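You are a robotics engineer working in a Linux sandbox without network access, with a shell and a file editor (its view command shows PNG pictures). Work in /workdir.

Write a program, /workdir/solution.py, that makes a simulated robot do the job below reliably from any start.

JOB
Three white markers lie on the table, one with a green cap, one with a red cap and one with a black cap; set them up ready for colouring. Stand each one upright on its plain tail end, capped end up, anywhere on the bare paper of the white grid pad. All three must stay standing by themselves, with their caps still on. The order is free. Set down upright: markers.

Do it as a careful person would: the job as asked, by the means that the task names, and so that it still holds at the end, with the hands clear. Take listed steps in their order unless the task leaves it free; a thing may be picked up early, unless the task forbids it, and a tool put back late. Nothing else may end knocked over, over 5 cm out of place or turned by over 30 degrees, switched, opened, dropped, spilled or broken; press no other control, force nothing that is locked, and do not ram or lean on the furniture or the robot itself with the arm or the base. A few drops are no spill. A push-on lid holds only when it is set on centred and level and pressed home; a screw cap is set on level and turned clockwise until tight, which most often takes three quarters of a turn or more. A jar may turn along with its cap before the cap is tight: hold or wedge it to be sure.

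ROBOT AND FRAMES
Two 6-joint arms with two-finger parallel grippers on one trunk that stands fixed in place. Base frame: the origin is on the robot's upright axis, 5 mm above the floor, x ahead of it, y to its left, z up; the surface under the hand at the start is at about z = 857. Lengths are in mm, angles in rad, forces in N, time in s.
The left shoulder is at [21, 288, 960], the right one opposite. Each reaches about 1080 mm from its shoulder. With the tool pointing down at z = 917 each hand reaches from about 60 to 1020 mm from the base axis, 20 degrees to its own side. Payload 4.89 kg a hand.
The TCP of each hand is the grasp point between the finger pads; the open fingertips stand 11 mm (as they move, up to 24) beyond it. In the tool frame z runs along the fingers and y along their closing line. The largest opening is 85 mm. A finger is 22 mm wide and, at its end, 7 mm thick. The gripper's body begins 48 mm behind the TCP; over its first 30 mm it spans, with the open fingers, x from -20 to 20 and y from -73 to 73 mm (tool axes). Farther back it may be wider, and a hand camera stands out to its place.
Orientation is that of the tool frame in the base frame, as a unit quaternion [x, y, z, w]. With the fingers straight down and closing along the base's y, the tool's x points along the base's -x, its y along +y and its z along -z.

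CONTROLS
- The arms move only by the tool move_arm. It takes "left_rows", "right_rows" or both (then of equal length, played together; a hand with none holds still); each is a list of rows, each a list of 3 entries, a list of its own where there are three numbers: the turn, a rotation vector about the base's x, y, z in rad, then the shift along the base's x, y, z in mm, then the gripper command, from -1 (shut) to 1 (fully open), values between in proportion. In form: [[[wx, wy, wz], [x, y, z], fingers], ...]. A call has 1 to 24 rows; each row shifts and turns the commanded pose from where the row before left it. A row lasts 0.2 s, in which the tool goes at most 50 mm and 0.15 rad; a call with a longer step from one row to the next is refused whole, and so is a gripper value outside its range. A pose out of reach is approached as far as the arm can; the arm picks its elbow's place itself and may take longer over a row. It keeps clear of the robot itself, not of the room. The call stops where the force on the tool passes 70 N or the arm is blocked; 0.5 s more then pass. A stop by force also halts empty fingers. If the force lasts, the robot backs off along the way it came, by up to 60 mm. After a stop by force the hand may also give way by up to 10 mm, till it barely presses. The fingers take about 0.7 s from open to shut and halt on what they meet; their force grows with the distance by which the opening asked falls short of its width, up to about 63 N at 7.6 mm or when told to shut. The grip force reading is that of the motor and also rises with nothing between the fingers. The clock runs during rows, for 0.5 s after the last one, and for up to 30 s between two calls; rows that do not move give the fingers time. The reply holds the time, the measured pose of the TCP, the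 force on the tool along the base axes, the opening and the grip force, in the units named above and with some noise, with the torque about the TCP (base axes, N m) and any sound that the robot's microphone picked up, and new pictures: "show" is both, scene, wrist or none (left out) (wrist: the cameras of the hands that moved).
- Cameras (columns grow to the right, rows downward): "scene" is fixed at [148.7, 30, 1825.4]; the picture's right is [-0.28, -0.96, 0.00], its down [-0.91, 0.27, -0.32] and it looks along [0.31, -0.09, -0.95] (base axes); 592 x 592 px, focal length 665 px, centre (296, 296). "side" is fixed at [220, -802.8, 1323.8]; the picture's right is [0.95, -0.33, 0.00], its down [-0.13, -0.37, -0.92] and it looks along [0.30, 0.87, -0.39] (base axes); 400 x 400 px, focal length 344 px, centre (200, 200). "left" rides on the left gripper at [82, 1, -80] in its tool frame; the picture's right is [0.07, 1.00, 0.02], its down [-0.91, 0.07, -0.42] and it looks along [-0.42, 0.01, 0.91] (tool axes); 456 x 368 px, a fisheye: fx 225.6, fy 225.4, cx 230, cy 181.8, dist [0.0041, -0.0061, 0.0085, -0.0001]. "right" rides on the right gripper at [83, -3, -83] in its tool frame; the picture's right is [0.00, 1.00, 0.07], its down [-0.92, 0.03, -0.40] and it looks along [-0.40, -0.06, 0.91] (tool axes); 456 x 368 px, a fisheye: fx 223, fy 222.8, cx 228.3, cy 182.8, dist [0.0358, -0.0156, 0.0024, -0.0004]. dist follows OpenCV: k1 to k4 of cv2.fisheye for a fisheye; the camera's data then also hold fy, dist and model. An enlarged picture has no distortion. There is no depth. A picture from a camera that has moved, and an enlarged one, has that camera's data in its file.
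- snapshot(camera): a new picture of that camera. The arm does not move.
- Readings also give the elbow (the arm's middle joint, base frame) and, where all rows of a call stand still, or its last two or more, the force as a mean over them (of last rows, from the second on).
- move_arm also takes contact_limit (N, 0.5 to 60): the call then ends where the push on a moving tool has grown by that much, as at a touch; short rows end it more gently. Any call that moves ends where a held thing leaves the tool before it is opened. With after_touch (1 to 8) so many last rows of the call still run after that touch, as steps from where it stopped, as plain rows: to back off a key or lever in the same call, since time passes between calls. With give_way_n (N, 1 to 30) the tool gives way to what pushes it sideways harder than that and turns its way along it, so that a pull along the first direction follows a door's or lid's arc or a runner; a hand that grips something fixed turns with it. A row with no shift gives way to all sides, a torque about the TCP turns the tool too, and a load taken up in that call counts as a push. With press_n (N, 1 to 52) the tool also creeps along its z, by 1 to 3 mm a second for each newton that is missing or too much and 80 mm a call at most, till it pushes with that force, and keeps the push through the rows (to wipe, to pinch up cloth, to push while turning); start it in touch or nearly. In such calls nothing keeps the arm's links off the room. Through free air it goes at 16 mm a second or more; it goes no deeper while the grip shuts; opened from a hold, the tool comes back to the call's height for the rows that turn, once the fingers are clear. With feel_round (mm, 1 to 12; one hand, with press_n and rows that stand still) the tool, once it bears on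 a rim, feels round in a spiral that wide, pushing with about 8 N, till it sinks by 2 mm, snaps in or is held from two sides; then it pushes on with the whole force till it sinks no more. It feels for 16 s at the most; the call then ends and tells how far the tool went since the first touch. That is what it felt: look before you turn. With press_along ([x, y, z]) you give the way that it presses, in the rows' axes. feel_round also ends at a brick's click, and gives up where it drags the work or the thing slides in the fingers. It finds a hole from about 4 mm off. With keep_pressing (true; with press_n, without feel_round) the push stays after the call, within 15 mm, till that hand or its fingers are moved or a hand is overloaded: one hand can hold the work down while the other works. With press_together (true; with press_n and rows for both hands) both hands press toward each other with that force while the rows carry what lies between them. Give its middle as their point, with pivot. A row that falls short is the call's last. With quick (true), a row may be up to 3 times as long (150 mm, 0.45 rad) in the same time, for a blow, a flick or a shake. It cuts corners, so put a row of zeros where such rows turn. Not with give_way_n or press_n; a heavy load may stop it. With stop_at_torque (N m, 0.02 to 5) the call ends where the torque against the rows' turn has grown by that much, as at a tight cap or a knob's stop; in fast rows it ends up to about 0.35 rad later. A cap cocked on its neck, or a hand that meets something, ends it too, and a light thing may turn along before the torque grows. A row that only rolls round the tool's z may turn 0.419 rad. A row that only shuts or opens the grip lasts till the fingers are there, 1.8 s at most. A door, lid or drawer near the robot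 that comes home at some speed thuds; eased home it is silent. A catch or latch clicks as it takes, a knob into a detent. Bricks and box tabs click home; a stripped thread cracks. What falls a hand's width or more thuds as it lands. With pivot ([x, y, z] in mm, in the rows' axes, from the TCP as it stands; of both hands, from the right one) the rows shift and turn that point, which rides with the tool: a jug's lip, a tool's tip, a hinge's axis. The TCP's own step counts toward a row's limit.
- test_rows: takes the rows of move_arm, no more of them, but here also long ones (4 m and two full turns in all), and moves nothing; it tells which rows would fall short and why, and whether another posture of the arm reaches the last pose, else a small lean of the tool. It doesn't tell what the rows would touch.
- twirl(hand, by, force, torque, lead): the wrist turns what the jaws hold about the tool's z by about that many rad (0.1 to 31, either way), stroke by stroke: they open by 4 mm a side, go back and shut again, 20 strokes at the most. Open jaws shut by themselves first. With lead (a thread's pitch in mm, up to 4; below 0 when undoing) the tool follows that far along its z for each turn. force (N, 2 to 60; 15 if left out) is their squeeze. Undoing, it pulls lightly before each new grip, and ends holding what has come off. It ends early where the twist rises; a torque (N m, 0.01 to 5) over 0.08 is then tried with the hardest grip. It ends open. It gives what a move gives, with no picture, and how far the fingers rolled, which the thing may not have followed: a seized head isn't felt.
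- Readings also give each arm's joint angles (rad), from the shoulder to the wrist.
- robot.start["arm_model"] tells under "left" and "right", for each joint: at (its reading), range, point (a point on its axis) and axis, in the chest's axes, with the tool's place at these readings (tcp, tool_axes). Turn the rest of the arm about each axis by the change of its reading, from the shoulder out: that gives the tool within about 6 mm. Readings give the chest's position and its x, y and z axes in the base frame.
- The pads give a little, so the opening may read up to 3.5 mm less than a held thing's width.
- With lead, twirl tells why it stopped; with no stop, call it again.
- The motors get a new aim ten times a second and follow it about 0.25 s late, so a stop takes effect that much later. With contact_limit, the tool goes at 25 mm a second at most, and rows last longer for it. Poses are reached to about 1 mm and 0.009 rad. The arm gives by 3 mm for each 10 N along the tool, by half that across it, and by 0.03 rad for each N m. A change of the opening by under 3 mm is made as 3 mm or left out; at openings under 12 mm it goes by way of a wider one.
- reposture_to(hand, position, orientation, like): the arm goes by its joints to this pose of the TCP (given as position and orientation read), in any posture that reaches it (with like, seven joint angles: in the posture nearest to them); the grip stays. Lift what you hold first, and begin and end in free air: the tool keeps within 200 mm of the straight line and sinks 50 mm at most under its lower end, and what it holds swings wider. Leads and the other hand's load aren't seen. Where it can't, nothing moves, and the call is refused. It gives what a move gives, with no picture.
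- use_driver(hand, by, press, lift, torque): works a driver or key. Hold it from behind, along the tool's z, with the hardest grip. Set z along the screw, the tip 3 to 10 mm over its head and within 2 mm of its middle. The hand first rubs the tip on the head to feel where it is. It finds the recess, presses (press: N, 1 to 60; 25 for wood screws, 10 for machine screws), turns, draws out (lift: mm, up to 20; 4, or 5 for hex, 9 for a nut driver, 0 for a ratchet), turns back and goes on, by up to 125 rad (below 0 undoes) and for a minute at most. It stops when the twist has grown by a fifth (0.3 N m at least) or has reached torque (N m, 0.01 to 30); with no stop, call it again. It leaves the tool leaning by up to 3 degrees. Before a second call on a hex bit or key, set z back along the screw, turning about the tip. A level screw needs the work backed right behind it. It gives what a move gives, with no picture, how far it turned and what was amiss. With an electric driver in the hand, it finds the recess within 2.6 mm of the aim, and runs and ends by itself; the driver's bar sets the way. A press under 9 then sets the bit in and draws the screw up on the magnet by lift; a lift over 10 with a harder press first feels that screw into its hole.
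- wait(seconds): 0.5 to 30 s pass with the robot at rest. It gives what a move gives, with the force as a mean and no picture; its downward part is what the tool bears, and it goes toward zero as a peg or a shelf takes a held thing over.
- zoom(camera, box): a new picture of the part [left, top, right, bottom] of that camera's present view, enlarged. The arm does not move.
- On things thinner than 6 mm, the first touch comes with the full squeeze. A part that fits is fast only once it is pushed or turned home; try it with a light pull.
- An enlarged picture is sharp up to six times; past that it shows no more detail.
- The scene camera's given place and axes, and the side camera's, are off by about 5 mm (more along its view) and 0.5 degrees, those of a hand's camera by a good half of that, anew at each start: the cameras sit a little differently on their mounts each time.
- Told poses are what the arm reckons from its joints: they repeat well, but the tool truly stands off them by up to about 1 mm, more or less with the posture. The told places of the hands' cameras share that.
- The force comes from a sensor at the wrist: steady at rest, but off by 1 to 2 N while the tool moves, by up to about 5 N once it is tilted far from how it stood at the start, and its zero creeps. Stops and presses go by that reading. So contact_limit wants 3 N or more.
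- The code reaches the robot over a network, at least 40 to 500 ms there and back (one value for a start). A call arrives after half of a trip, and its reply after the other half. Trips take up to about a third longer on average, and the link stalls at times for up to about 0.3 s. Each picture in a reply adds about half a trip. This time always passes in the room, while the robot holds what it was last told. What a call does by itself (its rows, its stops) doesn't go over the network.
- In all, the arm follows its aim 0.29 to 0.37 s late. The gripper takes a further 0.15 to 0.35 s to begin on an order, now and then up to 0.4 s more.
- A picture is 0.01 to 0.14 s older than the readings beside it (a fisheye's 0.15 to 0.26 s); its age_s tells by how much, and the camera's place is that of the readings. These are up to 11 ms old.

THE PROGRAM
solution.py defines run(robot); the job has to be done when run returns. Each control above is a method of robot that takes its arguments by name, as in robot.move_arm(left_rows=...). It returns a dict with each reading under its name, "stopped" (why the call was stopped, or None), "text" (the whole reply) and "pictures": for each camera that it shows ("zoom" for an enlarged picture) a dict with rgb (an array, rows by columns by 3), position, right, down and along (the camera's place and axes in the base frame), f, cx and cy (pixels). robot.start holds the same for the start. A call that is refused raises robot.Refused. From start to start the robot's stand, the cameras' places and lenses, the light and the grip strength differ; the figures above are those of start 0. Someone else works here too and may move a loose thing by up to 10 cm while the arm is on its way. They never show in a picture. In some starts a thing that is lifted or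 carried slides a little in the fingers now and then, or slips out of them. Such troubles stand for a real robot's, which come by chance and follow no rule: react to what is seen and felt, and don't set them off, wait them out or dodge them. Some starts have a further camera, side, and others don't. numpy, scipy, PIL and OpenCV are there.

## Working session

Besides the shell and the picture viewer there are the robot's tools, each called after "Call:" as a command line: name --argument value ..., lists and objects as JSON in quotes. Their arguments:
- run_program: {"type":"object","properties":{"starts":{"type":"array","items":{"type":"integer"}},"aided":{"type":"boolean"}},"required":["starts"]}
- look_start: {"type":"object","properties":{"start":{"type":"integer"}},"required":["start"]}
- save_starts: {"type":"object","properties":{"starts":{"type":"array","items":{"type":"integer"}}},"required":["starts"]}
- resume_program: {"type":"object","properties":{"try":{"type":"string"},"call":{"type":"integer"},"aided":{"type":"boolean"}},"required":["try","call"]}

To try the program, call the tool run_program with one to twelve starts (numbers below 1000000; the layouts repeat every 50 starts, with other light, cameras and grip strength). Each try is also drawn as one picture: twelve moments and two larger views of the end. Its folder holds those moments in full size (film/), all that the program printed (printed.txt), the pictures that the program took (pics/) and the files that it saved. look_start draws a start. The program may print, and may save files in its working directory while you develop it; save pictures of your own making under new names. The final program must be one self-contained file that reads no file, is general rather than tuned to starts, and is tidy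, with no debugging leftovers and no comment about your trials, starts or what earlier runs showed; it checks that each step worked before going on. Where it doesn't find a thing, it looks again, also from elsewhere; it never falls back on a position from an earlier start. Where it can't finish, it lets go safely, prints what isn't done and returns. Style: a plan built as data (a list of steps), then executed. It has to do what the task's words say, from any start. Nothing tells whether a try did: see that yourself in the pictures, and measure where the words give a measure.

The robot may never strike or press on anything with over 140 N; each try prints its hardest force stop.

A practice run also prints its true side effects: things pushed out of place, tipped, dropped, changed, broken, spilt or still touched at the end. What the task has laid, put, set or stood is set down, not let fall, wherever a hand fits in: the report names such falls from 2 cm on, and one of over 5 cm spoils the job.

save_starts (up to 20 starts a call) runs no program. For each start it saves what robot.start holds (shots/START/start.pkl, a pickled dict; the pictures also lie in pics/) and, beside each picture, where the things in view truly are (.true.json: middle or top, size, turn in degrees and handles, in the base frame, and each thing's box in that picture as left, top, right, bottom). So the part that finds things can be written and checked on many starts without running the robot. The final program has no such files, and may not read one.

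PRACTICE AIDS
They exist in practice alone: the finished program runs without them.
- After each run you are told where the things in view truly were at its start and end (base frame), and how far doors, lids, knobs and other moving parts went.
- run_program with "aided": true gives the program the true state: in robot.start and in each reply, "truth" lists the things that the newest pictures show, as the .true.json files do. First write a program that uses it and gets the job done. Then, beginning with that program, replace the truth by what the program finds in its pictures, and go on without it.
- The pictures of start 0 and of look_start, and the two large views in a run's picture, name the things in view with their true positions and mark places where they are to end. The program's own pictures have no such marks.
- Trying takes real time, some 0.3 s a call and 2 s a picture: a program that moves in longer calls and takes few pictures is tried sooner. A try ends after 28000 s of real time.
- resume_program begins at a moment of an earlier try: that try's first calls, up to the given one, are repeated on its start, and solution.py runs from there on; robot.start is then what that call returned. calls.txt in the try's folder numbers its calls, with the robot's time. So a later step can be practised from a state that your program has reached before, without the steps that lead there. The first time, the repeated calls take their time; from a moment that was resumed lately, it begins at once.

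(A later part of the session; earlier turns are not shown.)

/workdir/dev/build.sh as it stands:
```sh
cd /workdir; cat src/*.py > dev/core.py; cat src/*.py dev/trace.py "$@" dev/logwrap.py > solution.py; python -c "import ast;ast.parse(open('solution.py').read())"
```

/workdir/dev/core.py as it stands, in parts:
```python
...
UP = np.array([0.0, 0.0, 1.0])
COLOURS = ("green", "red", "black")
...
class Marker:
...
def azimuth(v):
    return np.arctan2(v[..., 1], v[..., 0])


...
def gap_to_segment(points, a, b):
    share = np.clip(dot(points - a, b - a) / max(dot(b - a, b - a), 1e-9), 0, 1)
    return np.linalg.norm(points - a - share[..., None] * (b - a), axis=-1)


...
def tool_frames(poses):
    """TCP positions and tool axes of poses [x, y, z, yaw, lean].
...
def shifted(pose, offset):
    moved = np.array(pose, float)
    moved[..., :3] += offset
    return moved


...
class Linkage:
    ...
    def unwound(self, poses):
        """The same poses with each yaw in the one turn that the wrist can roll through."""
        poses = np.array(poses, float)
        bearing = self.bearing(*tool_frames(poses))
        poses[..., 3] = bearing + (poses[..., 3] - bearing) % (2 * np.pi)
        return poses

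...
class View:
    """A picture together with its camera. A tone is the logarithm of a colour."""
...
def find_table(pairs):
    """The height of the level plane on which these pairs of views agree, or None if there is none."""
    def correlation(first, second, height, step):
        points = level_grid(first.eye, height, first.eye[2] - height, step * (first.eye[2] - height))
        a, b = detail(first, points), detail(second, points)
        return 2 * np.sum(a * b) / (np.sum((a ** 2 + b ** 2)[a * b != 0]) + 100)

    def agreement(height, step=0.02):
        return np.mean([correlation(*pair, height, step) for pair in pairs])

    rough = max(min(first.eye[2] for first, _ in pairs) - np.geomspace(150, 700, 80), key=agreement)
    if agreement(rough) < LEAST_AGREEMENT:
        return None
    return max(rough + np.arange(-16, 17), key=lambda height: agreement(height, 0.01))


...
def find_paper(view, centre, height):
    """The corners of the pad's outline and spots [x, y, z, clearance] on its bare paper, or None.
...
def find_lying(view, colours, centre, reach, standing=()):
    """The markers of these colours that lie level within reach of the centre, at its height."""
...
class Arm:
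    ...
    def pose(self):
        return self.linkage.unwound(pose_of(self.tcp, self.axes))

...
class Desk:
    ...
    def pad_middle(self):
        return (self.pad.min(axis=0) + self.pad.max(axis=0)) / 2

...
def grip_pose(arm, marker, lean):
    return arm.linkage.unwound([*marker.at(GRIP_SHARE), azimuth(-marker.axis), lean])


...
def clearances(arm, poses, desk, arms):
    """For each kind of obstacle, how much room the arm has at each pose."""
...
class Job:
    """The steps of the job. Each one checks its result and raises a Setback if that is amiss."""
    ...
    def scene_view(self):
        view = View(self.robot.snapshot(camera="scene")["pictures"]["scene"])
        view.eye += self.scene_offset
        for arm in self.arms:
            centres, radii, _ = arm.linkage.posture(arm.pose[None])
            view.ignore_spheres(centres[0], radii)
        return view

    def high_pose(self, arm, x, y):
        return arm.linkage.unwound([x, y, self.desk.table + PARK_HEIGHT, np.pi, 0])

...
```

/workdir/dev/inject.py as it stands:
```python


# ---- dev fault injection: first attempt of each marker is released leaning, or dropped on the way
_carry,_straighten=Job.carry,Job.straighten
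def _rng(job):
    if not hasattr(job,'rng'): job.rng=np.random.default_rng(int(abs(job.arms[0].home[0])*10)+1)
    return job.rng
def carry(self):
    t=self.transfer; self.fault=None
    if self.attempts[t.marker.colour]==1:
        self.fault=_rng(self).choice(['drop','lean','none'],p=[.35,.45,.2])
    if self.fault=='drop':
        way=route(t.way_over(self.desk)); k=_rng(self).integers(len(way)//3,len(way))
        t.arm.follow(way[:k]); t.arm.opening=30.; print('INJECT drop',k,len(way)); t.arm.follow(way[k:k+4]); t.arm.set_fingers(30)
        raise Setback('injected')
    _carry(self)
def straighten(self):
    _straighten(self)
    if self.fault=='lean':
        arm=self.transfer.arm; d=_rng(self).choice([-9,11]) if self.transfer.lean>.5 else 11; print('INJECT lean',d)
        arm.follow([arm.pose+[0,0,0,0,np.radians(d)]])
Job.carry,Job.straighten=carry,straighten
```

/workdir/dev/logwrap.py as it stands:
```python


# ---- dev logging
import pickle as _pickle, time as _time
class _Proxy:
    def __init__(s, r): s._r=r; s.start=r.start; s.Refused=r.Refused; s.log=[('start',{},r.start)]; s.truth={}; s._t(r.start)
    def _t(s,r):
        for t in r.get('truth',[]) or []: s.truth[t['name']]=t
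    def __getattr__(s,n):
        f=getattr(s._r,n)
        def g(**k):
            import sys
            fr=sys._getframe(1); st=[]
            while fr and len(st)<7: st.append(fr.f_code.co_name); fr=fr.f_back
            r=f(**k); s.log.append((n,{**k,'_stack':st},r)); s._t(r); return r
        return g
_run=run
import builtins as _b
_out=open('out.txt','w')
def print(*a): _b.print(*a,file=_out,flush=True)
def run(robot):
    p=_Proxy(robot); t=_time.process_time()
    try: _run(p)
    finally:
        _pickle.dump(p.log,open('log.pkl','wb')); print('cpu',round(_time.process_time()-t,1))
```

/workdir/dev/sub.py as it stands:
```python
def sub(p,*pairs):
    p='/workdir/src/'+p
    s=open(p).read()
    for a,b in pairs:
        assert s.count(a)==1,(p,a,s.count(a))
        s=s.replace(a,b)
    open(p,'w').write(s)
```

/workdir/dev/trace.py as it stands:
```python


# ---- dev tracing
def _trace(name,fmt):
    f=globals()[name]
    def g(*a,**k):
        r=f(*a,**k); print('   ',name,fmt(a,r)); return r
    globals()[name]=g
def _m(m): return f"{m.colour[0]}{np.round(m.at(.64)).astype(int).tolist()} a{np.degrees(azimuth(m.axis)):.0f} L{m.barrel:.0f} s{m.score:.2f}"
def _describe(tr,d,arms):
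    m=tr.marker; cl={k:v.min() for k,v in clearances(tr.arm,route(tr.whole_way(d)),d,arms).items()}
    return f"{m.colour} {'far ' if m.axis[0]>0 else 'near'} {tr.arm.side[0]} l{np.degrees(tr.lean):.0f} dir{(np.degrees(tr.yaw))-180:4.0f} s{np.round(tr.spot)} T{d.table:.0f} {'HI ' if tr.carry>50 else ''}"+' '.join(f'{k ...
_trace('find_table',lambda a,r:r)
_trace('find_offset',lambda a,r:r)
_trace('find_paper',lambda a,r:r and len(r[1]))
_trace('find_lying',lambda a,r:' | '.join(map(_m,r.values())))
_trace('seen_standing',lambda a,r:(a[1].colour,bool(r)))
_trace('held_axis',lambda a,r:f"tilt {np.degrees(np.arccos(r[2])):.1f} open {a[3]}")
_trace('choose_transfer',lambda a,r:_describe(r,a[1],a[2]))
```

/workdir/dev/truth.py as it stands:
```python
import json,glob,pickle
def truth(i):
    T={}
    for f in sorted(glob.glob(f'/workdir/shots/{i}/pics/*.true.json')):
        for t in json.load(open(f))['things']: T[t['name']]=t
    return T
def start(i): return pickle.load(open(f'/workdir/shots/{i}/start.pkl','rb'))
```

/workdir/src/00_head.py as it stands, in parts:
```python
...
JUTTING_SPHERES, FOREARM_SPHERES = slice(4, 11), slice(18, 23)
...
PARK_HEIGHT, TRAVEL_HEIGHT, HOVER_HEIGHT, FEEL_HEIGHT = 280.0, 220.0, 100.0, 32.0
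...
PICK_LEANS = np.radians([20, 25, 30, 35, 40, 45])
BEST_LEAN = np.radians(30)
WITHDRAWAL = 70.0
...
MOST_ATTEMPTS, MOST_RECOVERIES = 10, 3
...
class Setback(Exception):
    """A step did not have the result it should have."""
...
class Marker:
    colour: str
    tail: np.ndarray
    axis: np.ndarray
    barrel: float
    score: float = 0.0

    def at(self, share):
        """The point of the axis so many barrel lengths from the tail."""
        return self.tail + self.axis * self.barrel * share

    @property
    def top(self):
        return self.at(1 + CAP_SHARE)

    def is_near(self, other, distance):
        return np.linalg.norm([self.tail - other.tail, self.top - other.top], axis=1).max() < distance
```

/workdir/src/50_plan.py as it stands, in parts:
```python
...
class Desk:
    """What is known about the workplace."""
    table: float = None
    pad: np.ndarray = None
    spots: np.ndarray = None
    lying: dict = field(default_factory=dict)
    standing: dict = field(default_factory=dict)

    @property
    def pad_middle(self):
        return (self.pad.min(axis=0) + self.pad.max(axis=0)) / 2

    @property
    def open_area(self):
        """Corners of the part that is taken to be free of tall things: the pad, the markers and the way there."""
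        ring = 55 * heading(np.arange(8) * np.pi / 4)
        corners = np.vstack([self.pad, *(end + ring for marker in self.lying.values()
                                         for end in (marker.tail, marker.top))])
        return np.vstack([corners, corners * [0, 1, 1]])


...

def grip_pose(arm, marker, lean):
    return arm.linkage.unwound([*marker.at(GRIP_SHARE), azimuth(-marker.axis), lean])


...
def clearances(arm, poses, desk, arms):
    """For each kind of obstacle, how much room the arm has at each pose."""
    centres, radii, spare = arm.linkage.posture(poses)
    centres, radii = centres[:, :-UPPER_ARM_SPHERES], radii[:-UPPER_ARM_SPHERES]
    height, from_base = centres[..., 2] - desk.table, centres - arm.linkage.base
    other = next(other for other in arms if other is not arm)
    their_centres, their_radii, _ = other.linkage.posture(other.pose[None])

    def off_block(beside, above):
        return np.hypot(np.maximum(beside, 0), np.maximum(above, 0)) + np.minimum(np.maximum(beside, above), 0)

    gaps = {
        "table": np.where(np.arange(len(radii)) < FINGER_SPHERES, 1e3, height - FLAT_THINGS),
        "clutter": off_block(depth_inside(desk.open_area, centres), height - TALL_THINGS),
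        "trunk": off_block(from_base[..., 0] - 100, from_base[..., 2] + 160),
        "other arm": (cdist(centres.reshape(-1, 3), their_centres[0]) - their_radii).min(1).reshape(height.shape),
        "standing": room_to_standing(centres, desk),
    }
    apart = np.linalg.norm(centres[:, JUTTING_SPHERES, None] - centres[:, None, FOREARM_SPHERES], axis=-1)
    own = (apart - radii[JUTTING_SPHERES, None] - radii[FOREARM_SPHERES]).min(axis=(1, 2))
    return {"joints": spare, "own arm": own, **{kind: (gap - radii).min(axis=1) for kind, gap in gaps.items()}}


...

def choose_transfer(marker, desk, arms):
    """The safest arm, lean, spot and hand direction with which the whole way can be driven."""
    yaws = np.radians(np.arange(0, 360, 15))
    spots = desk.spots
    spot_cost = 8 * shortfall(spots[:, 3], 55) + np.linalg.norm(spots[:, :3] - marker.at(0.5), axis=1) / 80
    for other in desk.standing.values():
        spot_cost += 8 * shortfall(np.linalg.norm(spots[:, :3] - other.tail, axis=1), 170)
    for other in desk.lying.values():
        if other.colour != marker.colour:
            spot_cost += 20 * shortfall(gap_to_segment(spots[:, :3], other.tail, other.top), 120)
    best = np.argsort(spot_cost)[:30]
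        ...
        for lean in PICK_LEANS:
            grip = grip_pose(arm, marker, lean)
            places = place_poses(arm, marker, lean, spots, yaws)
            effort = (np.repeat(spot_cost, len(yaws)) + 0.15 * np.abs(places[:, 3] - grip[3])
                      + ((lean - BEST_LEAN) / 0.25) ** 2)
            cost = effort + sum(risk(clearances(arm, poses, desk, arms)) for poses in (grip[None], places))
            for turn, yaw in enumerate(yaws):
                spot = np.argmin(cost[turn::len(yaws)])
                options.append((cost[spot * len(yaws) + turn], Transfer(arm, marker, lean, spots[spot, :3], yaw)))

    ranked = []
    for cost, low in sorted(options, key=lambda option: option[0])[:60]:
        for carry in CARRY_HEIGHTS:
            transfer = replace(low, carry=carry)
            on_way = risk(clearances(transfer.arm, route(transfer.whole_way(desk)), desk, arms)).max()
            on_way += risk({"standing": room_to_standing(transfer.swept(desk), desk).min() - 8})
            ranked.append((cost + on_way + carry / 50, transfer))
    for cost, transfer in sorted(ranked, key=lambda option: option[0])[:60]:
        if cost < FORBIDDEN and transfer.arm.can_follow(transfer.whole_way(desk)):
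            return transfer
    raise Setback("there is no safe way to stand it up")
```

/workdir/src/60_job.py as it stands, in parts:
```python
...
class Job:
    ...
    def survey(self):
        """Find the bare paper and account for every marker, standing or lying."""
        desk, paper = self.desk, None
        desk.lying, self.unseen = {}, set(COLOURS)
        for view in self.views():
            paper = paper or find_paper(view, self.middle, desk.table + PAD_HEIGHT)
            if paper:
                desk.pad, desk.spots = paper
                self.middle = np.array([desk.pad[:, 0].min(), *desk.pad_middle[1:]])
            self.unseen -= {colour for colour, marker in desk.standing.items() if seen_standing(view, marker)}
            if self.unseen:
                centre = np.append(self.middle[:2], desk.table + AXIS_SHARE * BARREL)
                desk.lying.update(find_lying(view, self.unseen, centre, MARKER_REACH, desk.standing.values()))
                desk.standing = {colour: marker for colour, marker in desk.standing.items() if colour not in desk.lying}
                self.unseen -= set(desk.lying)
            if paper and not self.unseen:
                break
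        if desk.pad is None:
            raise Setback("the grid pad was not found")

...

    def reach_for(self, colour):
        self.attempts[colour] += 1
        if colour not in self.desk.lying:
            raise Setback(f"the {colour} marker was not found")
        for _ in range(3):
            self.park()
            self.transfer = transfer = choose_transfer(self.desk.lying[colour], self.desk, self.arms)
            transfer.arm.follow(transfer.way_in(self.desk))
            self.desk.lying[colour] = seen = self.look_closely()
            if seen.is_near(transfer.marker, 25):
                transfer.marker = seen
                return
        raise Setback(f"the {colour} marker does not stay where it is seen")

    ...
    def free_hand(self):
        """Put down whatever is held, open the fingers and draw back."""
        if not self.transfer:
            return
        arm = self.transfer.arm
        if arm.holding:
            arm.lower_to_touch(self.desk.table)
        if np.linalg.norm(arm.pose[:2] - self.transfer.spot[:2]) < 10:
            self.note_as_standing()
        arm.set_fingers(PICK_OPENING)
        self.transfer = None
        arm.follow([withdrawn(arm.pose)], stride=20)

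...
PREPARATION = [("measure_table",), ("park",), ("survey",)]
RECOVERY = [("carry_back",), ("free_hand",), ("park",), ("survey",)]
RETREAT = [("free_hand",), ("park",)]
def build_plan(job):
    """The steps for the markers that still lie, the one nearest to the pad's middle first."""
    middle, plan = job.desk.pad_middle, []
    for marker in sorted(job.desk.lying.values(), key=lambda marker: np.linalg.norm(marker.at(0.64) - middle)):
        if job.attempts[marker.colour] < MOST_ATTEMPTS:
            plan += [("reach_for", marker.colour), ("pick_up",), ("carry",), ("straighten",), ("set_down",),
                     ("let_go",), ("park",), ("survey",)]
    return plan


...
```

```bash
cd /workdir && cat runs/011_start1522/out.txt | cut -c1-200 | head -70; cat dev/plantest.py
```

```text
    find_table 753.4553992030727
    find_offset [  3. -12.   0.]
    find_paper 142
    find_lying g[543, -33, 760] a9 L102 s2.51 | r[549, -169, 760] a9 L105 s2.60 | b[537, 156, 760] a4 L108 s2.27
    choose_transfer green far  l l30 dir   0 s[714. -24. 759.] T753 
    find_lying g[543, -29, 760] a9 L105 s2.61
    find_lying g[543, -29, 760] a9 L108 s2.59
    held_axis tilt 0.5 open 14.4
INJECT lean -9
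    seen_standing ('green', False)
Setback in step let_go: the green marker is not seen standing
    find_paper 99
    seen_standing ('green', False)
    find_lying g[676, -28, 761] a-179 L102 s2.00 | r[549, -169, 761] a9 L105 s2.59 | b[537, 156, 761] a4 L105 s2.30
    choose_transfer green near r l30 dir 120 s[720.  38. 761.] T755 
    find_lying g[674, -21, 761] a180 L105 s1.68
    find_lying g[673, -22, 761] a-178 L108 s1.96
    held_axis tilt 0.9 open 14.4
    seen_standing ('green', True)
    find_paper 102
    seen_standing ('green', True)
    find_lying r[549, -169, 761] a9 L105 s2.61 | b[537, 156, 761] a4 L105 s2.28
    choose_transfer black far  r l25 dir  30 s[704. 182. 761.] T755 cl8.7
    find_lying b[543, 158, 761] a5 L105 s2.39
    find_lying b[543, 158, 761] a4 L105 s2.31
    held_axis tilt 0.8 open 14.4
INJECT lean 11
    seen_standing ('black', False)
Setback in step let_go: the black marker is not seen standing
    find_paper 90
    seen_standing ('green', True)
    seen_standing ('black', True)
    find_lying r[549, -169, 761] a9 L105 s2.61
    choose_transfer red far  l l30 dir   0 s[ 720. -122.  761.] T755 jo0.16 cl-7.6
    find_lying r[550, -164, 761] a9 L105 s2.69
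    find_lying r[550, -164, 761] a9 L108 s2.73
    held_axis tilt 0.9 open 14.4
INJECT lean 11
    seen_standing ('red', False)
Setback in step let_go: the red marker is not seen standing
    find_paper 36
    seen_standing ('green', True)
    seen_standing ('black', False)
    seen_standing ('red', False)
    find_lying r[776, -126, 761] a-1 L105 s2.05 | b[737, 225, 761] a32 L102 s1.97
Setback in step reach_for: there is no safe way to stand it up
    find_paper 36
    seen_standing ('green', True)
    find_lying r[776, -126, 761] a-1 L105 s2.06 | b[737, 225, 761] a32 L102 s1.96
Setback in step reach_for: there is no safe way to stand it up
    find_paper 37
    seen_standing ('green', True)
    find_lying r[776, -126, 761] a-1 L105 s2.06 | b[738, 225, 761] a32 L102 s1.98
Setback in step reach_for: there is no safe way to stand it up
    find_paper 36
    seen_standing ('green', True)
    find_lying r[776, -126, 761] a-1 L105 s2.08 | b[738, 225, 761] a32 L102 s1.94
Setback in step reach_for: there is no safe way to stand it up
    find_paper 36
    seen_standing ('green', True)
    find_lying r[776, -126, 761] a-1 L105 s2.06 | b[738, 225, 761] a32 L102 s1.96
Setback in step reach_for: there is no safe way to stand it up
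    find_paper 36
    seen_standing ('green', True)
    find_lying r[776, -126, 761] a-1 L105 s2.08 | b[737, 225, 761] a32 L102 s1.98
Setback in step reach_for: there is no safe way to stand it up
    find_paper 36
    seen_standing ('green', True)
    find_lying r[776, -126, 761] a-1 L105 s2.07 | b[737, 225, 761] a32 L102 s1.97
Setback in step reach_for: there is no safe way to stand it up
from core import *
from truth import *
import time
exec(open('aided.py').read())
class Fake:
    Refused=KeyError
    def __init__(s,st): s.start=st
    def test_rows(s,**k): return {'text':''}
for i in range(40):
    s=start(i); T=truth(i); d=true_desk(T); r=Fake(s); arms=[Arm(r,'left'),Arm(r,'right')]
    def park():
        for a in arms: a.tcp,a.axes=tool_frames(park_pose(a,d))
    park(); out=[]; t=time.time()
    mid=np.mean([m.at(.5) for m in d.lying.values()],0)
    for m in sorted(d.lying.values(),key=lambda m:np.linalg.norm(m.at(.5)-mid)):
        try: tr=choose_transfer(m,d,arms)
        except Setback: out.append('FAIL'); continue
        out.append(describe(tr,d,arms).ljust(50))
        del d.lying[m.colour]; d.standing[m.colour]=Marker(m.colour,tr.spot,UP,m.barrel)
    print(i,' | '.join(out),round(time.time()-t,1))
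```

View /workdir/runs/011_start1522/film.png

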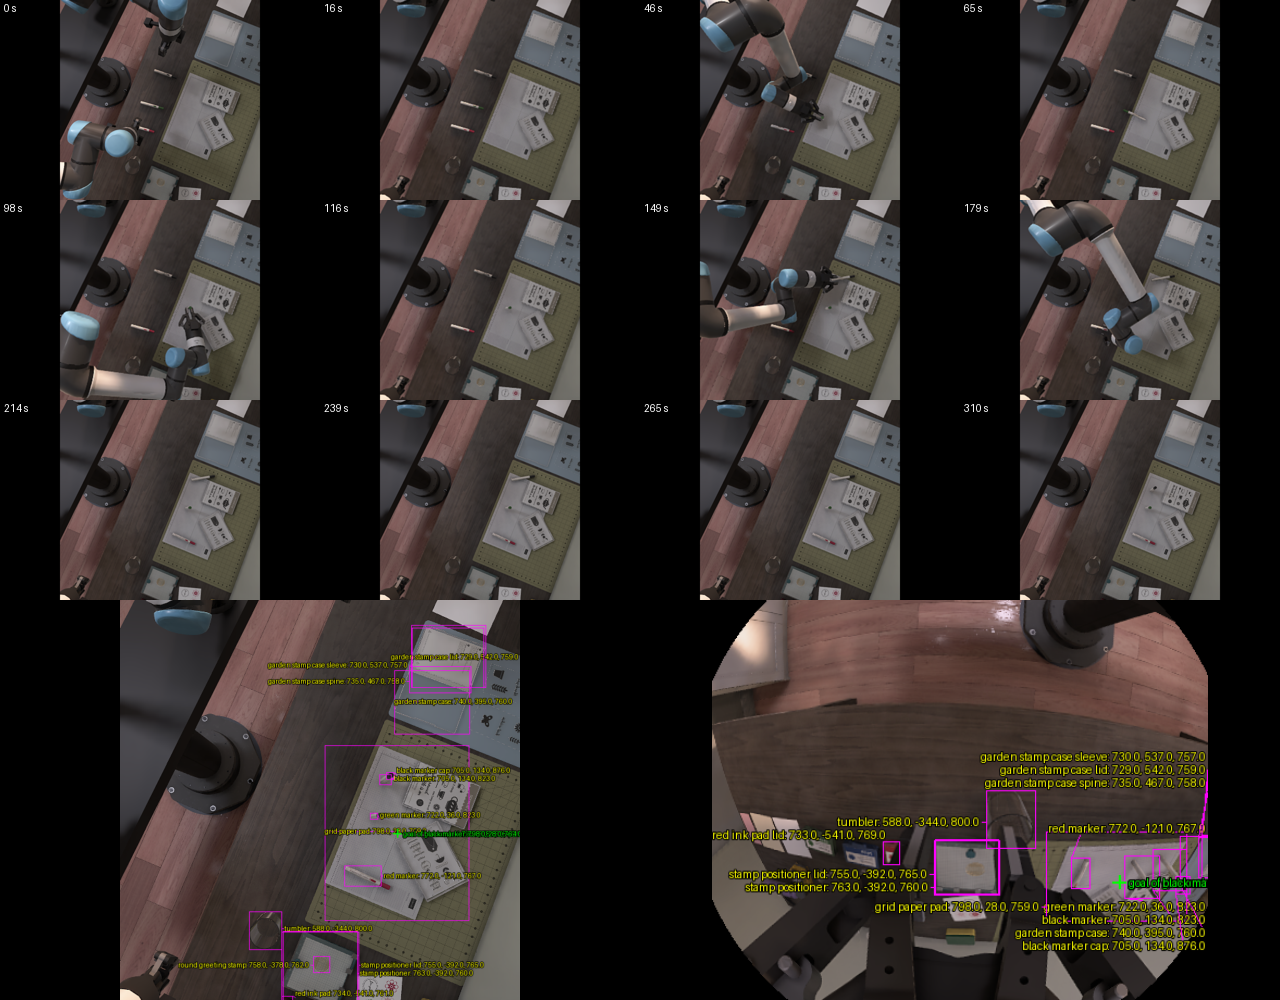

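```bash
cd /workdir/dev && cat > r1.py <<'E'
import pickle,sys
from core import *
import core
log=pickle.load(open(f'../runs/{sys.argv[1]}/log.pkl','rb'))
class Fake:
    Refused=KeyError
    def __init__(s): s.start=log[0][2]
    def test_rows(s,**k): return {'text':''}
    def snapshot(s,camera): return [r for n,k,r in log if n=='snapshot' and k['camera']=='scene'][-1]
job=Job(Fake()); d=job.desk; d.table=float(sys.argv[2]); job.scene_offset=np.array(eval(sys.argv[3]),float)
for a in job.arms:
    a.tcp,a.axes=tool_frames(job.high_pose(a,a.linkage.base[0]+400,a.linkage.base[1]))
v=job.scene_view()
d.pad,d.spots=find_paper(v,job.middle,d.table+6)
job.middle=np.array([d.pad[:, 0].min(), *d.pad_middle[1:]])
d.pad,d.spots=find_paper(v,job.middle,d.table+6)
d.standing={c:Marker(c,np.array([x,y,d.table+6.]),UP,105) for c,(x,y) in eval(sys.argv[4]).items()}
d.lying=find_lying(v,set(COLOURS)-set(d.standing),np.append(job.middle[:2],d.table+7),400,d.standing.values())
print(d.lying, len(d.spots)); print(np.round(d.spots[:,[0,1,3]]).astype(int).tolist())
for m in d.lying.values():
  for a in job.arms:
    print(m.colour,a.side,a.linkage.base)
    for lean in np.radians([0,10,20,30,45]):
        g=grip_pose(a,m,lean); print('  ',round(np.degrees(lean)),{k:round(float(x[0]),2) for k,x in clearances(a,g[None],d,job.arms).items()})
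for n,k,r in log[-40:]:
    if n=='test_rows': print(r['text'][:200])
E
python r1.py 011_start1522 755 '[3,-12,0]' "{'green':(722,36),'black':(705,134)}"; grep -v Setback ../runs/011_start1216/out.txt | cut -c1-200 | awk '!s[$0]++' | head -40
```

```text
{'red': Marker(colour='red', tail=array([ 708.69019441, -124.63594956,  762.        ]), axis=array([ 0.9998477 , -0.01745241,  0.        ]), barrel=np.float64(104.75999999999999), score=np.float64(2.0560122234791955))} 29
[[704, -74, 38], [704, -58, 40], [704, -42, 40], [704, -26, 40], [720, -74, 37], [720, -58, 52], [720, -42, 54], [720, -26, 39], [736, -74, 35], [736, -58, 51], [736, -42, 54], [736, -26, 38], [752, -74, 35], [752, -58, 51], [752, -42, 55], [752, -26, 39], [768, -74, 36], [768, -58, 51], [768, -42, 58], [768, -26, 44], [784, -74, 32], [784, -58, 47], [784, -42, 47], [784, -26, 39], [784, -10, 37], [800, -58, 41], [800, -42, 35], [800, 22, 33], [816, -58, 38]]
red left [ 59.9 420.2 960. ]
   0 {'joints': 0.12, 'own arm': 99.66, 'table': 32.0, 'clutter': -4.7, 'trunk': 327.54, 'other arm': 315.29, 'standing': 76.58}
   10 {'joints': -0.3, 'own arm': 102.62, 'table': 32.05, 'clutter': -5.75, 'trunk': 287.81, 'other arm': 337.77, 'standing': 79.56}
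   20 {'joints': -0.3, 'own arm': 104.79, 'table': 30.13, 'clutter': -6.77, 'trunk': 291.29, 'other arm': 365.87, 'standing': 81.12}
   30 {'joints': -0.3, 'own arm': 106.25, 'table': 26.29, 'clutter': -7.74, 'trunk': 292.37, 'other arm': 398.0, 'standing': 69.47}
   45 {'joints': -0.3, 'own arm': 107.3, 'table': 17.2, 'clutter': -9.04, 'trunk': 290.25, 'other arm': 426.04, 'standing': 49.34}
red right [  59.9 -419.8  960. ]
   0 {'joints': 0.91, 'own arm': 91.44, 'table': 32.0, 'clutter': -4.7, 'trunk': 429.83, 'other arm': 501.5, 'standing': 103.06}
   10 {'joints': 0.7, 'own arm': 93.0, 'table': 32.05, 'clutter': -5.75, 'trunk': 414.99, 'other arm': 517.52, 'standing': 108.82}
   20 {'joints': 0.42, 'own arm': 94.17, 'table': 30.13, 'clutter': -6.77, 'trunk': 391.78, 'other arm': 538.62, 'standing': 115.14}
   30 {'joints': -0.05, 'own arm': 94.98, 'table': 26.29, 'clutter': -7.74, 'trunk': 347.17, 'other arm': 563.74, 'standing': 121.7}
   45 {'joints': -0.3, 'own arm': 95.65, 'table': 17.2, 'clutter': -9.04, 'trunk': 319.27, 'other arm': 597.24, 'standing': 131.22}
every row is in reach
    find_table None
    find_table 730.2160711636488
    find_offset [6. 6. 0.]
    find_paper 117
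    find_lying g[686, 76, 737] a-3 L102 s2.41 | r[673, -119, 737] a-13 L102 s2.62 | b[699, 169, 737] a-3 L99 s2.42
    choose_transfer green far  l l30 dir  15 s[864.  64. 736.] T730 jo0.2
    find_lying g[684, 66, 737] a-2 L105 s2.55
    find_lying g[684, 66, 737] a-2 L105 s2.56
    held_axis tilt 1.3 open 14.4
INJECT lean 11
    seen_standing ('green', False)
    find_paper 81
    find_lying g[918, 90, 741] a16 L102 s1.93 | r[674, -118, 741] a-13 L102 s2.62 | b[700, 168, 741] a-3 L99 s2.42
    find_paper 85
    find_lying g[918, 91, 741] a16 L102 s1.92 | r[673, -119, 741] a-13 L102 s2.61 | b[700, 169, 741] a-3 L99 s2.41
    find_lying g[918, 90, 741] a16 L102 s1.94 | r[674, -118, 741] a-13 L102 s2.62 | b[700, 168, 741] a-3 L99 s2.44
    find_paper 82
    find_lying g[918, 91, 741] a16 L102 s1.93 | r[673, -119, 741] a-13 L102 s2.61 | b[700, 169, 741] a-3 L99 s2.44
    find_lying g[918, 90, 741] a16 L102 s1.93 | r[674, -118, 741] a-13 L102 s2.63 | b[700, 168, 741] a-3 L99 s2.42
    find_paper 83
    find_lying g[918, 91, 741] a16 L102 s1.92 | r[673, -119, 741] a-13 L102 s2.60 | b[700, 169, 741] a-3 L99 s2.43
    find_lying g[918, 90, 741] a16 L102 s1.93 | r[674, -118, 741] a-13 L102 s2.62 | b[700, 168, 741] a-3 L99 s2.40
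    find_lying g[918, 91, 741] a16 L102 s1.94 | r[673, -119, 741] a-13 L102 s2.62 | b[700, 169, 741] a-3 L99 s2.42
    find_lying g[918, 91, 741] a16 L102 s1.92 | r[674, -118, 741] a-13 L102 s2.62 | b[700, 168, 741] a-3 L99 s2.42
    find_paper 80
    find_lying g[918, 91, 741] a16 L102 s1.92 | r[673, -119, 741] a-13 L102 s2.61 | b[700, 169, 741] a-3 L99 s2.42
    choose_transfer black far  l l30 dir  15 s[862. -44. 741.] T735 
    find_lying b[697, 158, 741] a-2 L102 s2.50
    find_lying b[698, 159, 741] a-2 L105 s2.37
    held_axis tilt 1.8 open 14.4
INJECT lean -9
    seen_standing ('black', False)
    find_paper 38
    find_lying g[918, 90, 741] a16 L102 s1.94 | r[674, -118, 741] a-13 L102 s2.64 | b[850, -41, 741] a-163 L99 s2.00
    choose_transfer black near l l30 dir -30 s[ 878. -107.  741.] T735 jo0.082 cl-8.4
    find_lying b[841, -48, 741] a-164 L105 s1.99
    find_lying b[840, -48, 741] a-164 L108 s1.96
    held_axis tilt 1.7 open 14.4
    seen_standing ('black', True)
    find_paper 54
```

```bash
cd /workdir && cp -r src src_v1 && cd dev && cat sub.py && python - <<'E'
from sub import sub
sub('50_plan.py',
('''    standing: dict = field(default_factory=dict)

''','''    standing: dict = field(default_factory=dict)
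    first_seen: dict = field(default_factory=dict)

'''),
('''def grip_pose(arm, marker, lean):''','''class Fetch(Transfer):
    """How a marker that cannot be stood up from where it lies is first laid in a better place."""

    @property
    def place(self):
        return self.arm.linkage.unwound([*self.spot, self.yaw, self.lean])

    def way_over(self, desk):
        low, high = FEEL_HEIGHT * UP, max(self.carry, FEEL_HEIGHT) * UP
        return [shifted(self.grip, low), shifted(self.grip, high), shifted(self.place, high), shifted(self.place, low)]


def grip_pose(arm, marker, lean):'''),
('''    apart = np.linalg.norm(centres[:, JUTTING_SPHERES, None] - centres[:, None, FOREARM_SPHERES], axis=-1)
    own = (apart - radii''','''    spacing = np.linalg.norm(centres[:, JUTTING_SPHERES, None] - centres[:, None, FOREARM_SPHERES], axis=-1)
    own = (spacing - radii'''),
('''def choose_transfer(marker, desk, arms):
    """The safest arm, lean, spot and hand direction with which the whole way can be driven."""
''','''def ways_to_stand(marker, desk, arms):
    """Pairs of cost and transfer, one for each arm, lean and hand direction, with its best spot."""
'''),
('''spots[spot, :3], yaw)))

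    ranked = []
    for cost, low in sorted(options, key=lambda option: option[0])[:60]:''','''spots[spot, :3], yaw)))
    return options


def ways_to_fetch(marker, desk, arms):
    """Pairs of cost and transfer that lay the marker, either way round, in a place that one has left."""
    vacant = [earlier for earlier in desk.first_seen.values()
              if all(gap_to_segment(earlier.middle, other.tail, other.top) > 60 for other in desk.lying.values())]
    fetches = [Fetch(arm, marker, lean, earlier.middle, azimuth(way * earlier.axis))
               for earlier in vacant for way in (1, -1) for arm in arms for lean in FETCH_LEANS]
    return [(abs(fetch.lean) + np.linalg.norm((fetch.place - fetch.grip) / [100, 100, 100, 1, 1]), fetch)
            for fetch in fetches]


def choose_transfer(ways, marker, desk, arms):
    """The safest of these ways that can be driven from end to end, or None."""
    ranked = []
    for cost, low in sorted(ways(marker, desk, arms), key=lambda option: option[0])[:60]:'''),
('''    raise Setback("there is no safe way to stand it up")''','''    return None'''))
sub('00_head.py',
('''BEST_LEAN =''','''FETCH_LEANS = np.radians([-30, -15, 0, 15, 30])
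BEST_LEAN ='''),
('''    def is_near(''','''    @property
    def middle(self):
        return (self.tail + self.top) / 2

    def is_near('''))
sub('60_job.py',
('''                self.unseen -= set(desk.lying)
''','''                desk.first_seen = {**desk.lying, **desk.first_seen}
                self.unseen -= set(desk.lying)
'''),
('''    def reach_for(self, colour):''','''    def reach_for(self, colour, ways):'''),
('''choose_transfer(self.desk.lying[colour], self.desk, self.arms)
''','''choose_transfer(ways, self.desk.lying[colour], self.desk, self.arms)
            if not transfer:
                raise Setback(f"there is no safe way to move the {colour} marker")
'''),
('''        if np.linalg.norm(arm.pose[:2] - self.transfer.spot[:2]) < 10:
''','''        upright = self.transfer.lean - arm.pose[4] > np.pi / 4
        if upright and np.linalg.norm(arm.pose[:2] - self.transfer.spot[:2]) < 10:
'''),
('''RECOVERY = [''','''STAND_UP = [("pick_up",), ("carry",), ("straighten",), ("set_down",), ("let_go",), ("park",), ("survey",)]
LAY_DOWN = [("pick_up",), ("carry",), ("free_hand",), ("park",), ("survey",)]
RECOVERY = ['''),
('''    """The steps for the markers that still lie, the one nearest to the pad's middle first."""
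    middle, plan = job.desk.pad_middle, []
    for marker in sorted(job.desk.lying.values(), key=lambda marker: np.linalg.norm(marker.at(0.64) - middle)):
        if job.attempts[marker.colour] < MOST_ATTEMPTS:
            plan += [("reach_for", marker.colour), ("pick_up",), ("carry",), ("straighten",), ("set_down",),
                     ("let_go",), ("park",), ("survey",)]
    return plan
''','''    """The steps for the markers that still lie: the nearest to the pad first, one that keeps failing last."""
    def turn(marker):
        return job.attempts[marker.colour] // 4, np.linalg.norm(marker.middle - job.desk.pad_middle)

    plan = []
    for marker in sorted(job.desk.lying.values(), key=turn):
        if job.attempts[marker.colour] < MOST_ATTEMPTS:
            if not choose_transfer(ways_to_stand, marker, job.desk, job.arms):
                plan += [("reach_for", marker.colour, ways_to_fetch), *LAY_DOWN]
            plan += [("reach_for", marker.colour, ways_to_stand), *STAND_UP]
    return plan
'''))
s=open('trace.py').read()
s=s.replace("_trace('choose_transfer',lambda a,r:_describe(r,a[1],a[2]))","_trace('choose_transfer',lambda a,r:a[0].__name__[8:]+' '+(_describe(r,a[2],a[3]) if r else 'NONE'))")
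open('trace.py','w').write(s)
E
sh build.sh; cat >> r1.py <<'E'
exec(open('trace.py').read())
d.first_seen=find_lying(View([r for n,k,r in log if n=='snapshot' and k['camera']=='scene'][1]['pictures']['scene']),COLOURS,np.append(job.middle[:2],d.table+7),400)
import time
for m in d.lying.values():
    t=time.time(); choose_transfer(ways_to_stand,m,d,job.arms); print(time.time()-t); choose_transfer(ways_to_fetch,m,d,job.arms)
E
python r1.py 011_start1522 755 '[3,-12,0]' "{'green':(722,36),'black':(705,134)}" | tail -5;  python r1.py 011_start1216 735 '[6,6,0]' "{'black':(878,-107)}" | tail -8
```

```text
def sub(p,*pairs):
    p='/workdir/src/'+p
    s=open(p).read()
    for a,b in pairs:
        assert s.count(a)==1,(p,a,s.count(a))
        s=s.replace(a,b)
    open(p,'w').write(s)
every row is in reach
    find_lying g[540, -21, 762] a9 L102 s2.51 | r[546, -157, 762] a9 L105 s2.59 | b[534, 168, 762] a4 L108 s2.26
    choose_transfer stand NONE
0.60086989402771
    choose_transfer fetch red far  r l0 dir-351 s[540. -21. 762.] T755 cl-4.7
every row is in reach
    find_lying g[682, 70, 742] a-3 L99 s2.41 | r[668, -124, 742] a-13 L102 s2.63 | b[693, 162, 742] a-3 L99 s2.42
    choose_transfer stand NONE
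0.5863285064697266
    choose_transfer fetch green far  l l-30 dir  -3 s[682.  70. 742.] T735 cl18
    choose_transfer stand NONE
0.6006417274475098
    choose_transfer fetch red far  l l-15 dir  -3 s[682.  70. 742.] T735 
```

```bash
cd /workdir/dev && python - <<'E'
from truth import *
import numpy as np
for i in range(40):
    T=truth(i)
    p=[v for k,v in T.items() if 'grid paper' in k][0]
    print(i,[int(x) for x in (p.get('middle') or p.get('top'))],end='; ')
E
sh build.sh dev/inject.py
```

```text
Traceback (most recent call last):
  File "<stdin>", line 6, in <module>
TypeError: 'NoneType' object is not iterable
```

Call:
run_program --starts '[1216,1522]' --aided true

```text
start 1216: the program ran to its end; ended at 550 s after 239 calls; force stops 0; side effects: none; picture: runs/012_start1216/film.png
truly, at the start (base frame, mm): green marker middle [679.0, 68.0, 741.0], turned 91.0 degrees; grid paper pad middle [936.0, 44.0, 738.0], turned -94.0 degrees; red marker middle [666.0, -126.0, 741.0], turned 80.0 degrees; black marker middle [692.0, 160.0, 741.0], turned 91.0 degrees; black marker cap middle [745.0, 158.0, 741.0], turned 94.0 degrees; green marker cap middle [733.0, 66.0, 741.0], turned 94.0 degrees; red marker cap middle [718.0, -137.0, 741.0], turned 83.0 degrees; garden stamp case middle [921.0, 415.0, 740.0], turned -93.0 degrees; stamp positioner lid middle [844.0, -366.0, 745.0], turned to -0.0 degrees (shut 0.0, open 174.0); round greeting stamp middle [849.0, -352.0, 742.0], turned 86.0 degrees; stamp positioner middle [852.0, -366.0, 740.0], turned -94.0 degrees; garden stamp case spine middle [925.0, 486.0, 738.0], turned to 90.0 degrees (shut 0.0, open 90.0)
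truly, at the end (base frame, mm): green marker middle [910.0, 62.0, 747.0], turned 110.0 degrees; grid paper pad middle [936.0, 44.0, 738.0], turned -94.0 degrees; red marker middle [862.0, 147.0, 802.0], turned -29.0 degrees; black marker middle [862.0, -78.0, 802.0], turned 1.0 degrees
truly, parts that move: stamp positioner lid turns from 0 (shut) to 174 (open) degrees: -0 at the start, -0 to -0 on the way, -0 at the end; garden stamp case spine turns from 0 (shut) to 90 (open) degrees: 90 at the start, 90 to 90 on the way, 90 at the end; tea stamp case spine turns from 0 (shut) to 90 (open) degrees: -0 at the start, -0 to -0 on the way, -0 at the end; tea stamp case sleeve turns from 0 (shut) to 5 (open) degrees: -0 at the start, -0 to -0 on the way, -0 at the end; tea stamp case lid turns from 0 (shut) to 90 (open) degrees: -0 at the start, -0 to -0 on the way, -0 at the end; garden stamp case sleeve turns from 0 (shut) to 5 (open) degrees: -0 at the start, -0 to -0 on the way, -0 at the end; month stamp case spine turns from 0 (shut) to 90 (open) degrees: -0 at the start, -0 to -0 on the way, -0 at the end; month stamp case sleeve turns from 0 (shut) to 5 (open) degrees: 0 at the start, 0 to 0 on the way, 0 at the end

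start 1522: the program ran to its end; ended at 342 s after 158 calls; force stops 0; side effects: none; picture: runs/012_start1522/film.png
truly, at the start (base frame, mm): green marker middle [542.0, -30.0, 761.0], turned 102.0 degrees; grid paper pad middle [798.0, 28.0, 759.0], turned -87.0 degrees; red marker middle [549.0, -165.0, 761.0], turned 103.0 degrees; black marker middle [536.0, 159.0, 761.0], turned 99.0 degrees; red marker cap middle [602.0, -156.0, 761.0], turned 106.0 degrees; tumbler middle [588.0, -344.0, 800.0], turned 36.0 degrees; green marker cap middle [595.0, -21.0, 761.0], turned 106.0 degrees; black marker cap middle [589.0, 165.0, 761.0], turned 102.0 degrees; round greeting stamp middle [758.0, -378.0, 762.0], turned 93.0 degrees; stamp positioner lid middle [755.0, -392.0, 765.0], turned to -0.0 degrees (shut 0.0, open 174.0); stamp positioner middle [763.0, -392.0, 760.0], turned -87.0 degrees; garden stamp case middle [740.0, 395.0, 760.0], turned -86.0 degrees; month stamp case spine middle [875.0, -55.0, 768.0], turned to -0.0 degrees (shut 0.0, open 90.0); garden stamp case spine middle [735.0, 467.0, 758.0], turned to 90.0 degrees (shut 0.0, open 90.0); apple stamp middle [905.0, -26.0, 770.0], turned 52.0 degrees; tea stamp case spine middle [863.0, 228.0, 768.0], turned to -0.0 degrees (shut 0.0, open 90.0)
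truly, at the end (base frame, mm): green marker middle [723.0, 36.0, 823.0], turned -60.0 degrees; grid paper pad middle [798.0, 28.0, 759.0], turned -87.0 degrees; red marker middle [720.0, -107.0, 823.0], turned -14.0 degrees; black marker middle [706.0, 182.0, 823.0], turned 150.0 degrees; tumbler middle [588.0, -344.0, 800.0], turned 36.0 degrees; black marker cap middle [706.0, 182.0, 876.0], turned 150.0 degrees; garden stamp case spine middle [735.0, 467.0, 758.0], turned to 90.0 degrees (shut 0.0, open 90.0); garden stamp case middle [740.0, 395.0, 760.0], turned -86.0 degrees; red ink pad lid middle [733.0, -541.0, 769.0], turned to -0.0 degrees (shut 0.0, open 118.0); stamp positioner lid middle [755.0, -392.0, 765.0], turned to -0.0 degrees (shut 0.0, open 174.0); garden stamp case lid middle [729.0, 542.0, 759.0], turned to 90.0 degrees (shut 0.0, open 90.0); garden stamp case sleeve middle [730.0, 537.0, 757.0], turned to -0.0 degrees (shut 0.0, open 5.0); red ink pad middle [734.0, -541.0, 761.0], turned -90.0 degrees; round greeting stamp middle [758.0, -378.0, 762.0], turned 93.0 degrees; stamp positioner middle [763.0, -392.0, 760.0], turned -87.0 degrees; red marker cap middle [720.0, -107.0, 876.0], turned -14.0 degrees
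truly, parts that move: stamp positioner lid turns from 0 (shut) to 174 (open) degrees: -0 at the start, -0 to -0 on the way, -0 at the end; month stamp case spine turns from 0 (shut) to 90 (open) degrees: -0 at the start, -0 to -0 on the way, -0 at the end; garden stamp case spine turns from 0 (shut) to 90 (open) degrees: 90 at the start, 90 to 90 on the way, 90 at the end; tea stamp case spine turns from 0 (shut) to 90 (open) degrees: -0 at the start, -0 to -0 on the way, -0 at the end; garden stamp case lid turns from 0 (shut) to 90 (open) degrees: 90 at the start, 90 to 90 on the way, 90 at the end; garden stamp case sleeve turns from 0 (shut) to 5 (open) degrees: -0 at the start, -0 to -0 on the way, -0 at the end; red ink pad lid turns from 0 (shut) to 118 (open) degrees: -0 at the start, -0 to -0 on the way, -0 at the end; month stamp case sleeve turns from 0 (shut) to 5 (open) degrees: 0 at the start, 0 to 0 on the way, 0 at the end
```

```bash
cd /workdir; cut -c1-170 runs/012_start1216/out.txt | grep -v find_paper | head -60; echo; grep -E "choose|Setback|INJECT|All|Not" runs/012_start1522/out.txt | cut -c1-150
```

```text
    find_table None
    find_table None
    find_table 729.816071163649
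    find_offset [  6. -12.   0.]
    find_lying g[686, 58, 737] a-3 L102 s2.41 | r[673, -137, 737] a-13 L102 s2.62 | b[699, 151, 737] a-3 L99 s2.42
    choose_transfer stand green far  l l25 dir  15 s[864.  48. 736.] T730 
    choose_transfer stand black far  l l30 dir  30 s[864. 112. 736.] T730 
    choose_transfer stand red far  r l30 dir -30 s[848. -80. 736.] T730 cl-7.3
    choose_transfer stand green far  l l25 dir  15 s[864.  48. 736.] T730 
    find_lying g[685, 66, 737] a-2 L105 s2.51
    find_lying g[685, 66, 737] a-2 L105 s2.54
    held_axis tilt 0.9 open 14.4
INJECT lean 11
    seen_standing ('green', False)
Setback in step let_go: the green marker is not seen standing
    seen_standing ('green', False)
    find_lying g[920, 53, 741] a16 L102 s2.02 | r[673, -137, 741] a-13 L102 s2.60 | b[700, 151, 741] a-3 L99 s2.44
    choose_transfer stand NONE
    choose_transfer stand black far  l l30 dir  15 s[862. -78. 740.] T734 
    choose_transfer stand red far  r l30 dir -30 s[862. -78. 740.] T734 cl-7.3
    choose_transfer fetch green far  r l-30 dir  -3 s[687.  58. 737.] T734 
    find_lying g[925, 68, 741] a16 L111 s2.08
    find_lying g[933, 69, 741] a17 L120 s1.42
Setback in step pick_up: the green marker has moved
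    find_lying g[920, 54, 741] a16 L102 s2.02 | r[674, -136, 741] a-13 L102 s2.63 | b[700, 150, 741] a-3 L99 s2.43
    choose_transfer stand NONE
    choose_transfer stand black far  l l30 dir  15 s[862. -77. 740.] T734 
    choose_transfer stand red far  r l30 dir -30 s[862. -77. 740.] T734 cl-7.3
    choose_transfer fetch green far  r l-30 dir  -3 s[687.  58. 737.] T734 
    find_lying g[925, 68, 741] a16 L111 s2.06
    find_lying g[934, 70, 741] a17 L120 s1.39
Setback in step pick_up: the green marker has moved
    find_lying g[920, 54, 741] a16 L102 s2.02 | r[674, -136, 741] a-13 L102 s2.63 | b[700, 150, 741] a-3 L99 s2.42
    choose_transfer stand NONE
    choose_transfer stand black far  l l30 dir  15 s[862. -78. 740.] T734 
    choose_transfer stand red far  r l30 dir -30 s[862. -78. 740.] T734 cl-7.3
    choose_transfer fetch green far  r l-30 dir  -3 s[687.  58. 737.] T734 
    find_lying g[926, 68, 741] a17 L111 s2.05
    find_lying g[933, 70, 741] a17 L117 s1.41
Setback in step pick_up: the green marker has moved
    find_lying g[920, 53, 741] a16 L102 s2.03 | r[673, -137, 741] a-13 L102 s2.61 | b[700, 151, 741] a-3 L99 s2.43
    choose_transfer stand black far  l l30 dir  15 s[862. -78. 740.] T734 
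    choose_transfer stand red far  r l30 dir -30 s[862. -78. 740.] T734 cl-7.3
    choose_transfer stand NONE
    choose_transfer stand black far  l l30 dir  15 s[862. -78. 740.] T734 
    find_lying b[698, 158, 741] a-3 L105 s2.46
    find_lying b[698, 159, 741] a-2 L105 s2.36
INJECT drop 9 22
Setback in step carry: injected
    find_lying g[920, 54, 741] a16 L102 s2.02 | r[674, -136, 741] a-13 L102 s2.62 | b[814, 70, 741] a2 L99 s2.57
    choose_transfer stand NONE
    choose_transfer stand red far  r l30 dir -30 s[862. -77. 740.] T734 cl-7.3
    choose_transfer stand NONE
    choose_transfer fetch black far  l l0 dir  -3 s[687.  58. 737.] T734 
    find_lying b[816, 79, 741] a3 L108 s2.73
    find_lying b[819, 80, 741] a3 L113 s2.68
    find_lying g[920, 53, 741] a16 L102 s2.00 | r[673, -137, 741] a-13 L102 s2.61 | b[668, 48, 741] a-4 L99 s2.42
    choose_transfer stand black far  l l30 dir   0 s[862. -78. 740.] T734 
    find_lying b[666, 56, 741] a-4 L105 s2.53
    find_lying b[666, 56, 741] a-3 L105 s2.52

    choose_transfer stand green far  l l30 dir   0 s[714. -24. 759.] T753 
    choose_transfer stand black far  r l25 dir   0 s[714. 136. 759.] T753 cl8.9
    choose_transfer stand red far  l l30 dir   0 s[ 714. -104.  759.] T753 jo0.17 cl-7.6
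    choose_transfer stand green far  l l30 dir   0 s[714. -24. 759.] T753 
INJECT lean -9
Setback in step let_go: the green marker is not seen standing
    choose_transfer stand green near r l30 dir 120 s[720.  38. 761.] T755 
    choose_transfer stand black far  r l25 dir   0 s[704. 134. 761.] T755 cl8.9
    choose_transfer stand red far  l l30 dir -15 s[ 720. -138.  761.] T755 jo0.16 cl-8.1
    choose_transfer stand green near r l30 dir 120 s[720.  38. 761.] T755 
    choose_transfer stand black far  r l25 dir  30 s[704. 182. 761.] T755 cl8.7
INJECT lean 11
Setback in step let_go: the black marker is not seen standing
    choose_transfer stand black far  l l25 dir  30 s[704. 182. 761.] T755 ow31 cl-6.9
    choose_transfer stand red far  l l30 dir   0 s[ 720. -122.  761.] T755 jo0.16 cl-7.6
    choose_transfer stand black far  l l25 dir  30 s[704. 182. 761.] T755 ow31 cl-6.9
    choose_transfer stand red far  l l30 dir   0 s[ 720. -122.  761.] T755 jo0.16 cl-7.6
INJECT lean 11
Setback in step let_go: the red marker is not seen standing
    choose_transfer stand NONE
    choose_transfer fetch red far  r l0 dir-351 s[543. -33. 760.] T755 cl-6
    choose_transfer stand red far  l l30 dir -15 s[ 720. -106.  761.] T755 
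All three markers stand on the pad.
```

```bash
cd /workdir/dev && cat t4.py data.py; ls ../runs/012_start1216/pics | head -30
```

```text
import sys,glob,pickle
from core import *
for d in sorted(glob.glob('/workdir/'+sys.argv[1])):
    log=pickle.load(open(d+'/log.pkl','rb')); T={t['name']:t for t in log[0][2]['truth']}
    g=T['green marker']; table=g['centre'][2]-g['size'][0]/2
    V={'left':[],'right':[]}; last=log[0][2]
    for n,kw,r in log[1:]:
        if 'left_position' in r: last=r
        if n=='snapshot' and 'measure_table' in kw['_stack'] and kw['camera']!='scene':
            s=kw['camera']; v=View(r['pictures'][s]); R=Rotation.from_quat(last[s+'_orientation']).as_matrix()
            v.clear[int(v.project(last[s+'_position']+OPEN_FINGERTIPS@R.T)[:,1].min())-12:]=0
            V[s].append(v)
    h=find_table([V[s][:2] for s in V]); print(d[23:],h and round(h-table,1),end=' | ')
import pickle,glob,copy,numpy as np
def pictures(pattern):
    """yields (run, call, name, kwargs, picture, truth, last reply with readings)"""
    for d in sorted(glob.glob('/workdir/'+pattern),key=lambda d:(d.split('_start')[0],int(d.split('_start')[1]))):
        log=pickle.load(open(d+'/log.pkl','rb')); T={}; last=log[0][2]
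        for k,(n,kw,r) in enumerate(log):
            for t in r.get('truth') or []: T[t['name']]=t
            if 'left_position' in r: last=r
            for cam,p in (r.get('pictures') or {}).items():
                yield d.split('/')[-1],k,cam,kw,p,dict(T),last
def tile(ims,cols,path='/workdir/dev/m.png',labels=None):
    import cv2
    H=max(i.shape[0] for i in ims);W=max(i.shape[1] for i in ims); rows=-(-len(ims)//cols)
    M=np.zeros((rows*H,cols*W,3),np.uint8)
    for k,im in enumerate(ims):
        im=np.clip(im,0,255).astype(np.uint8)
        if im.ndim==2: im=np.dstack([im]*3)
        im=np.ascontiguousarray(im)
        if labels: cv2.putText(im,str(labels[k]),(3,13),0,0.42,(255,255,0),1)
        M[k//cols*H:k//cols*H+im.shape[0],k%cols*W:k%cols*W+im.shape[1]]=im
    cv2.imwrite(path,M[...,::-1])
000_left.json
000_left.png
000_right.json
000_right.png
000_scene.json
000_scene.png
000_side.json
000_side.png
001_left.json
001_left.png
002_right.json
002_right.png
005_left.json
005_left.png
006_right.json
006_right.png
010_left.json
010_left.png
011_right.json
011_right.png
015_left.json
015_left.png
016_right.json
016_right.png
017_scene.json
017_scene.png
021_scene.json
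021_scene.png
029_zoom.json
029_zoom.png
```

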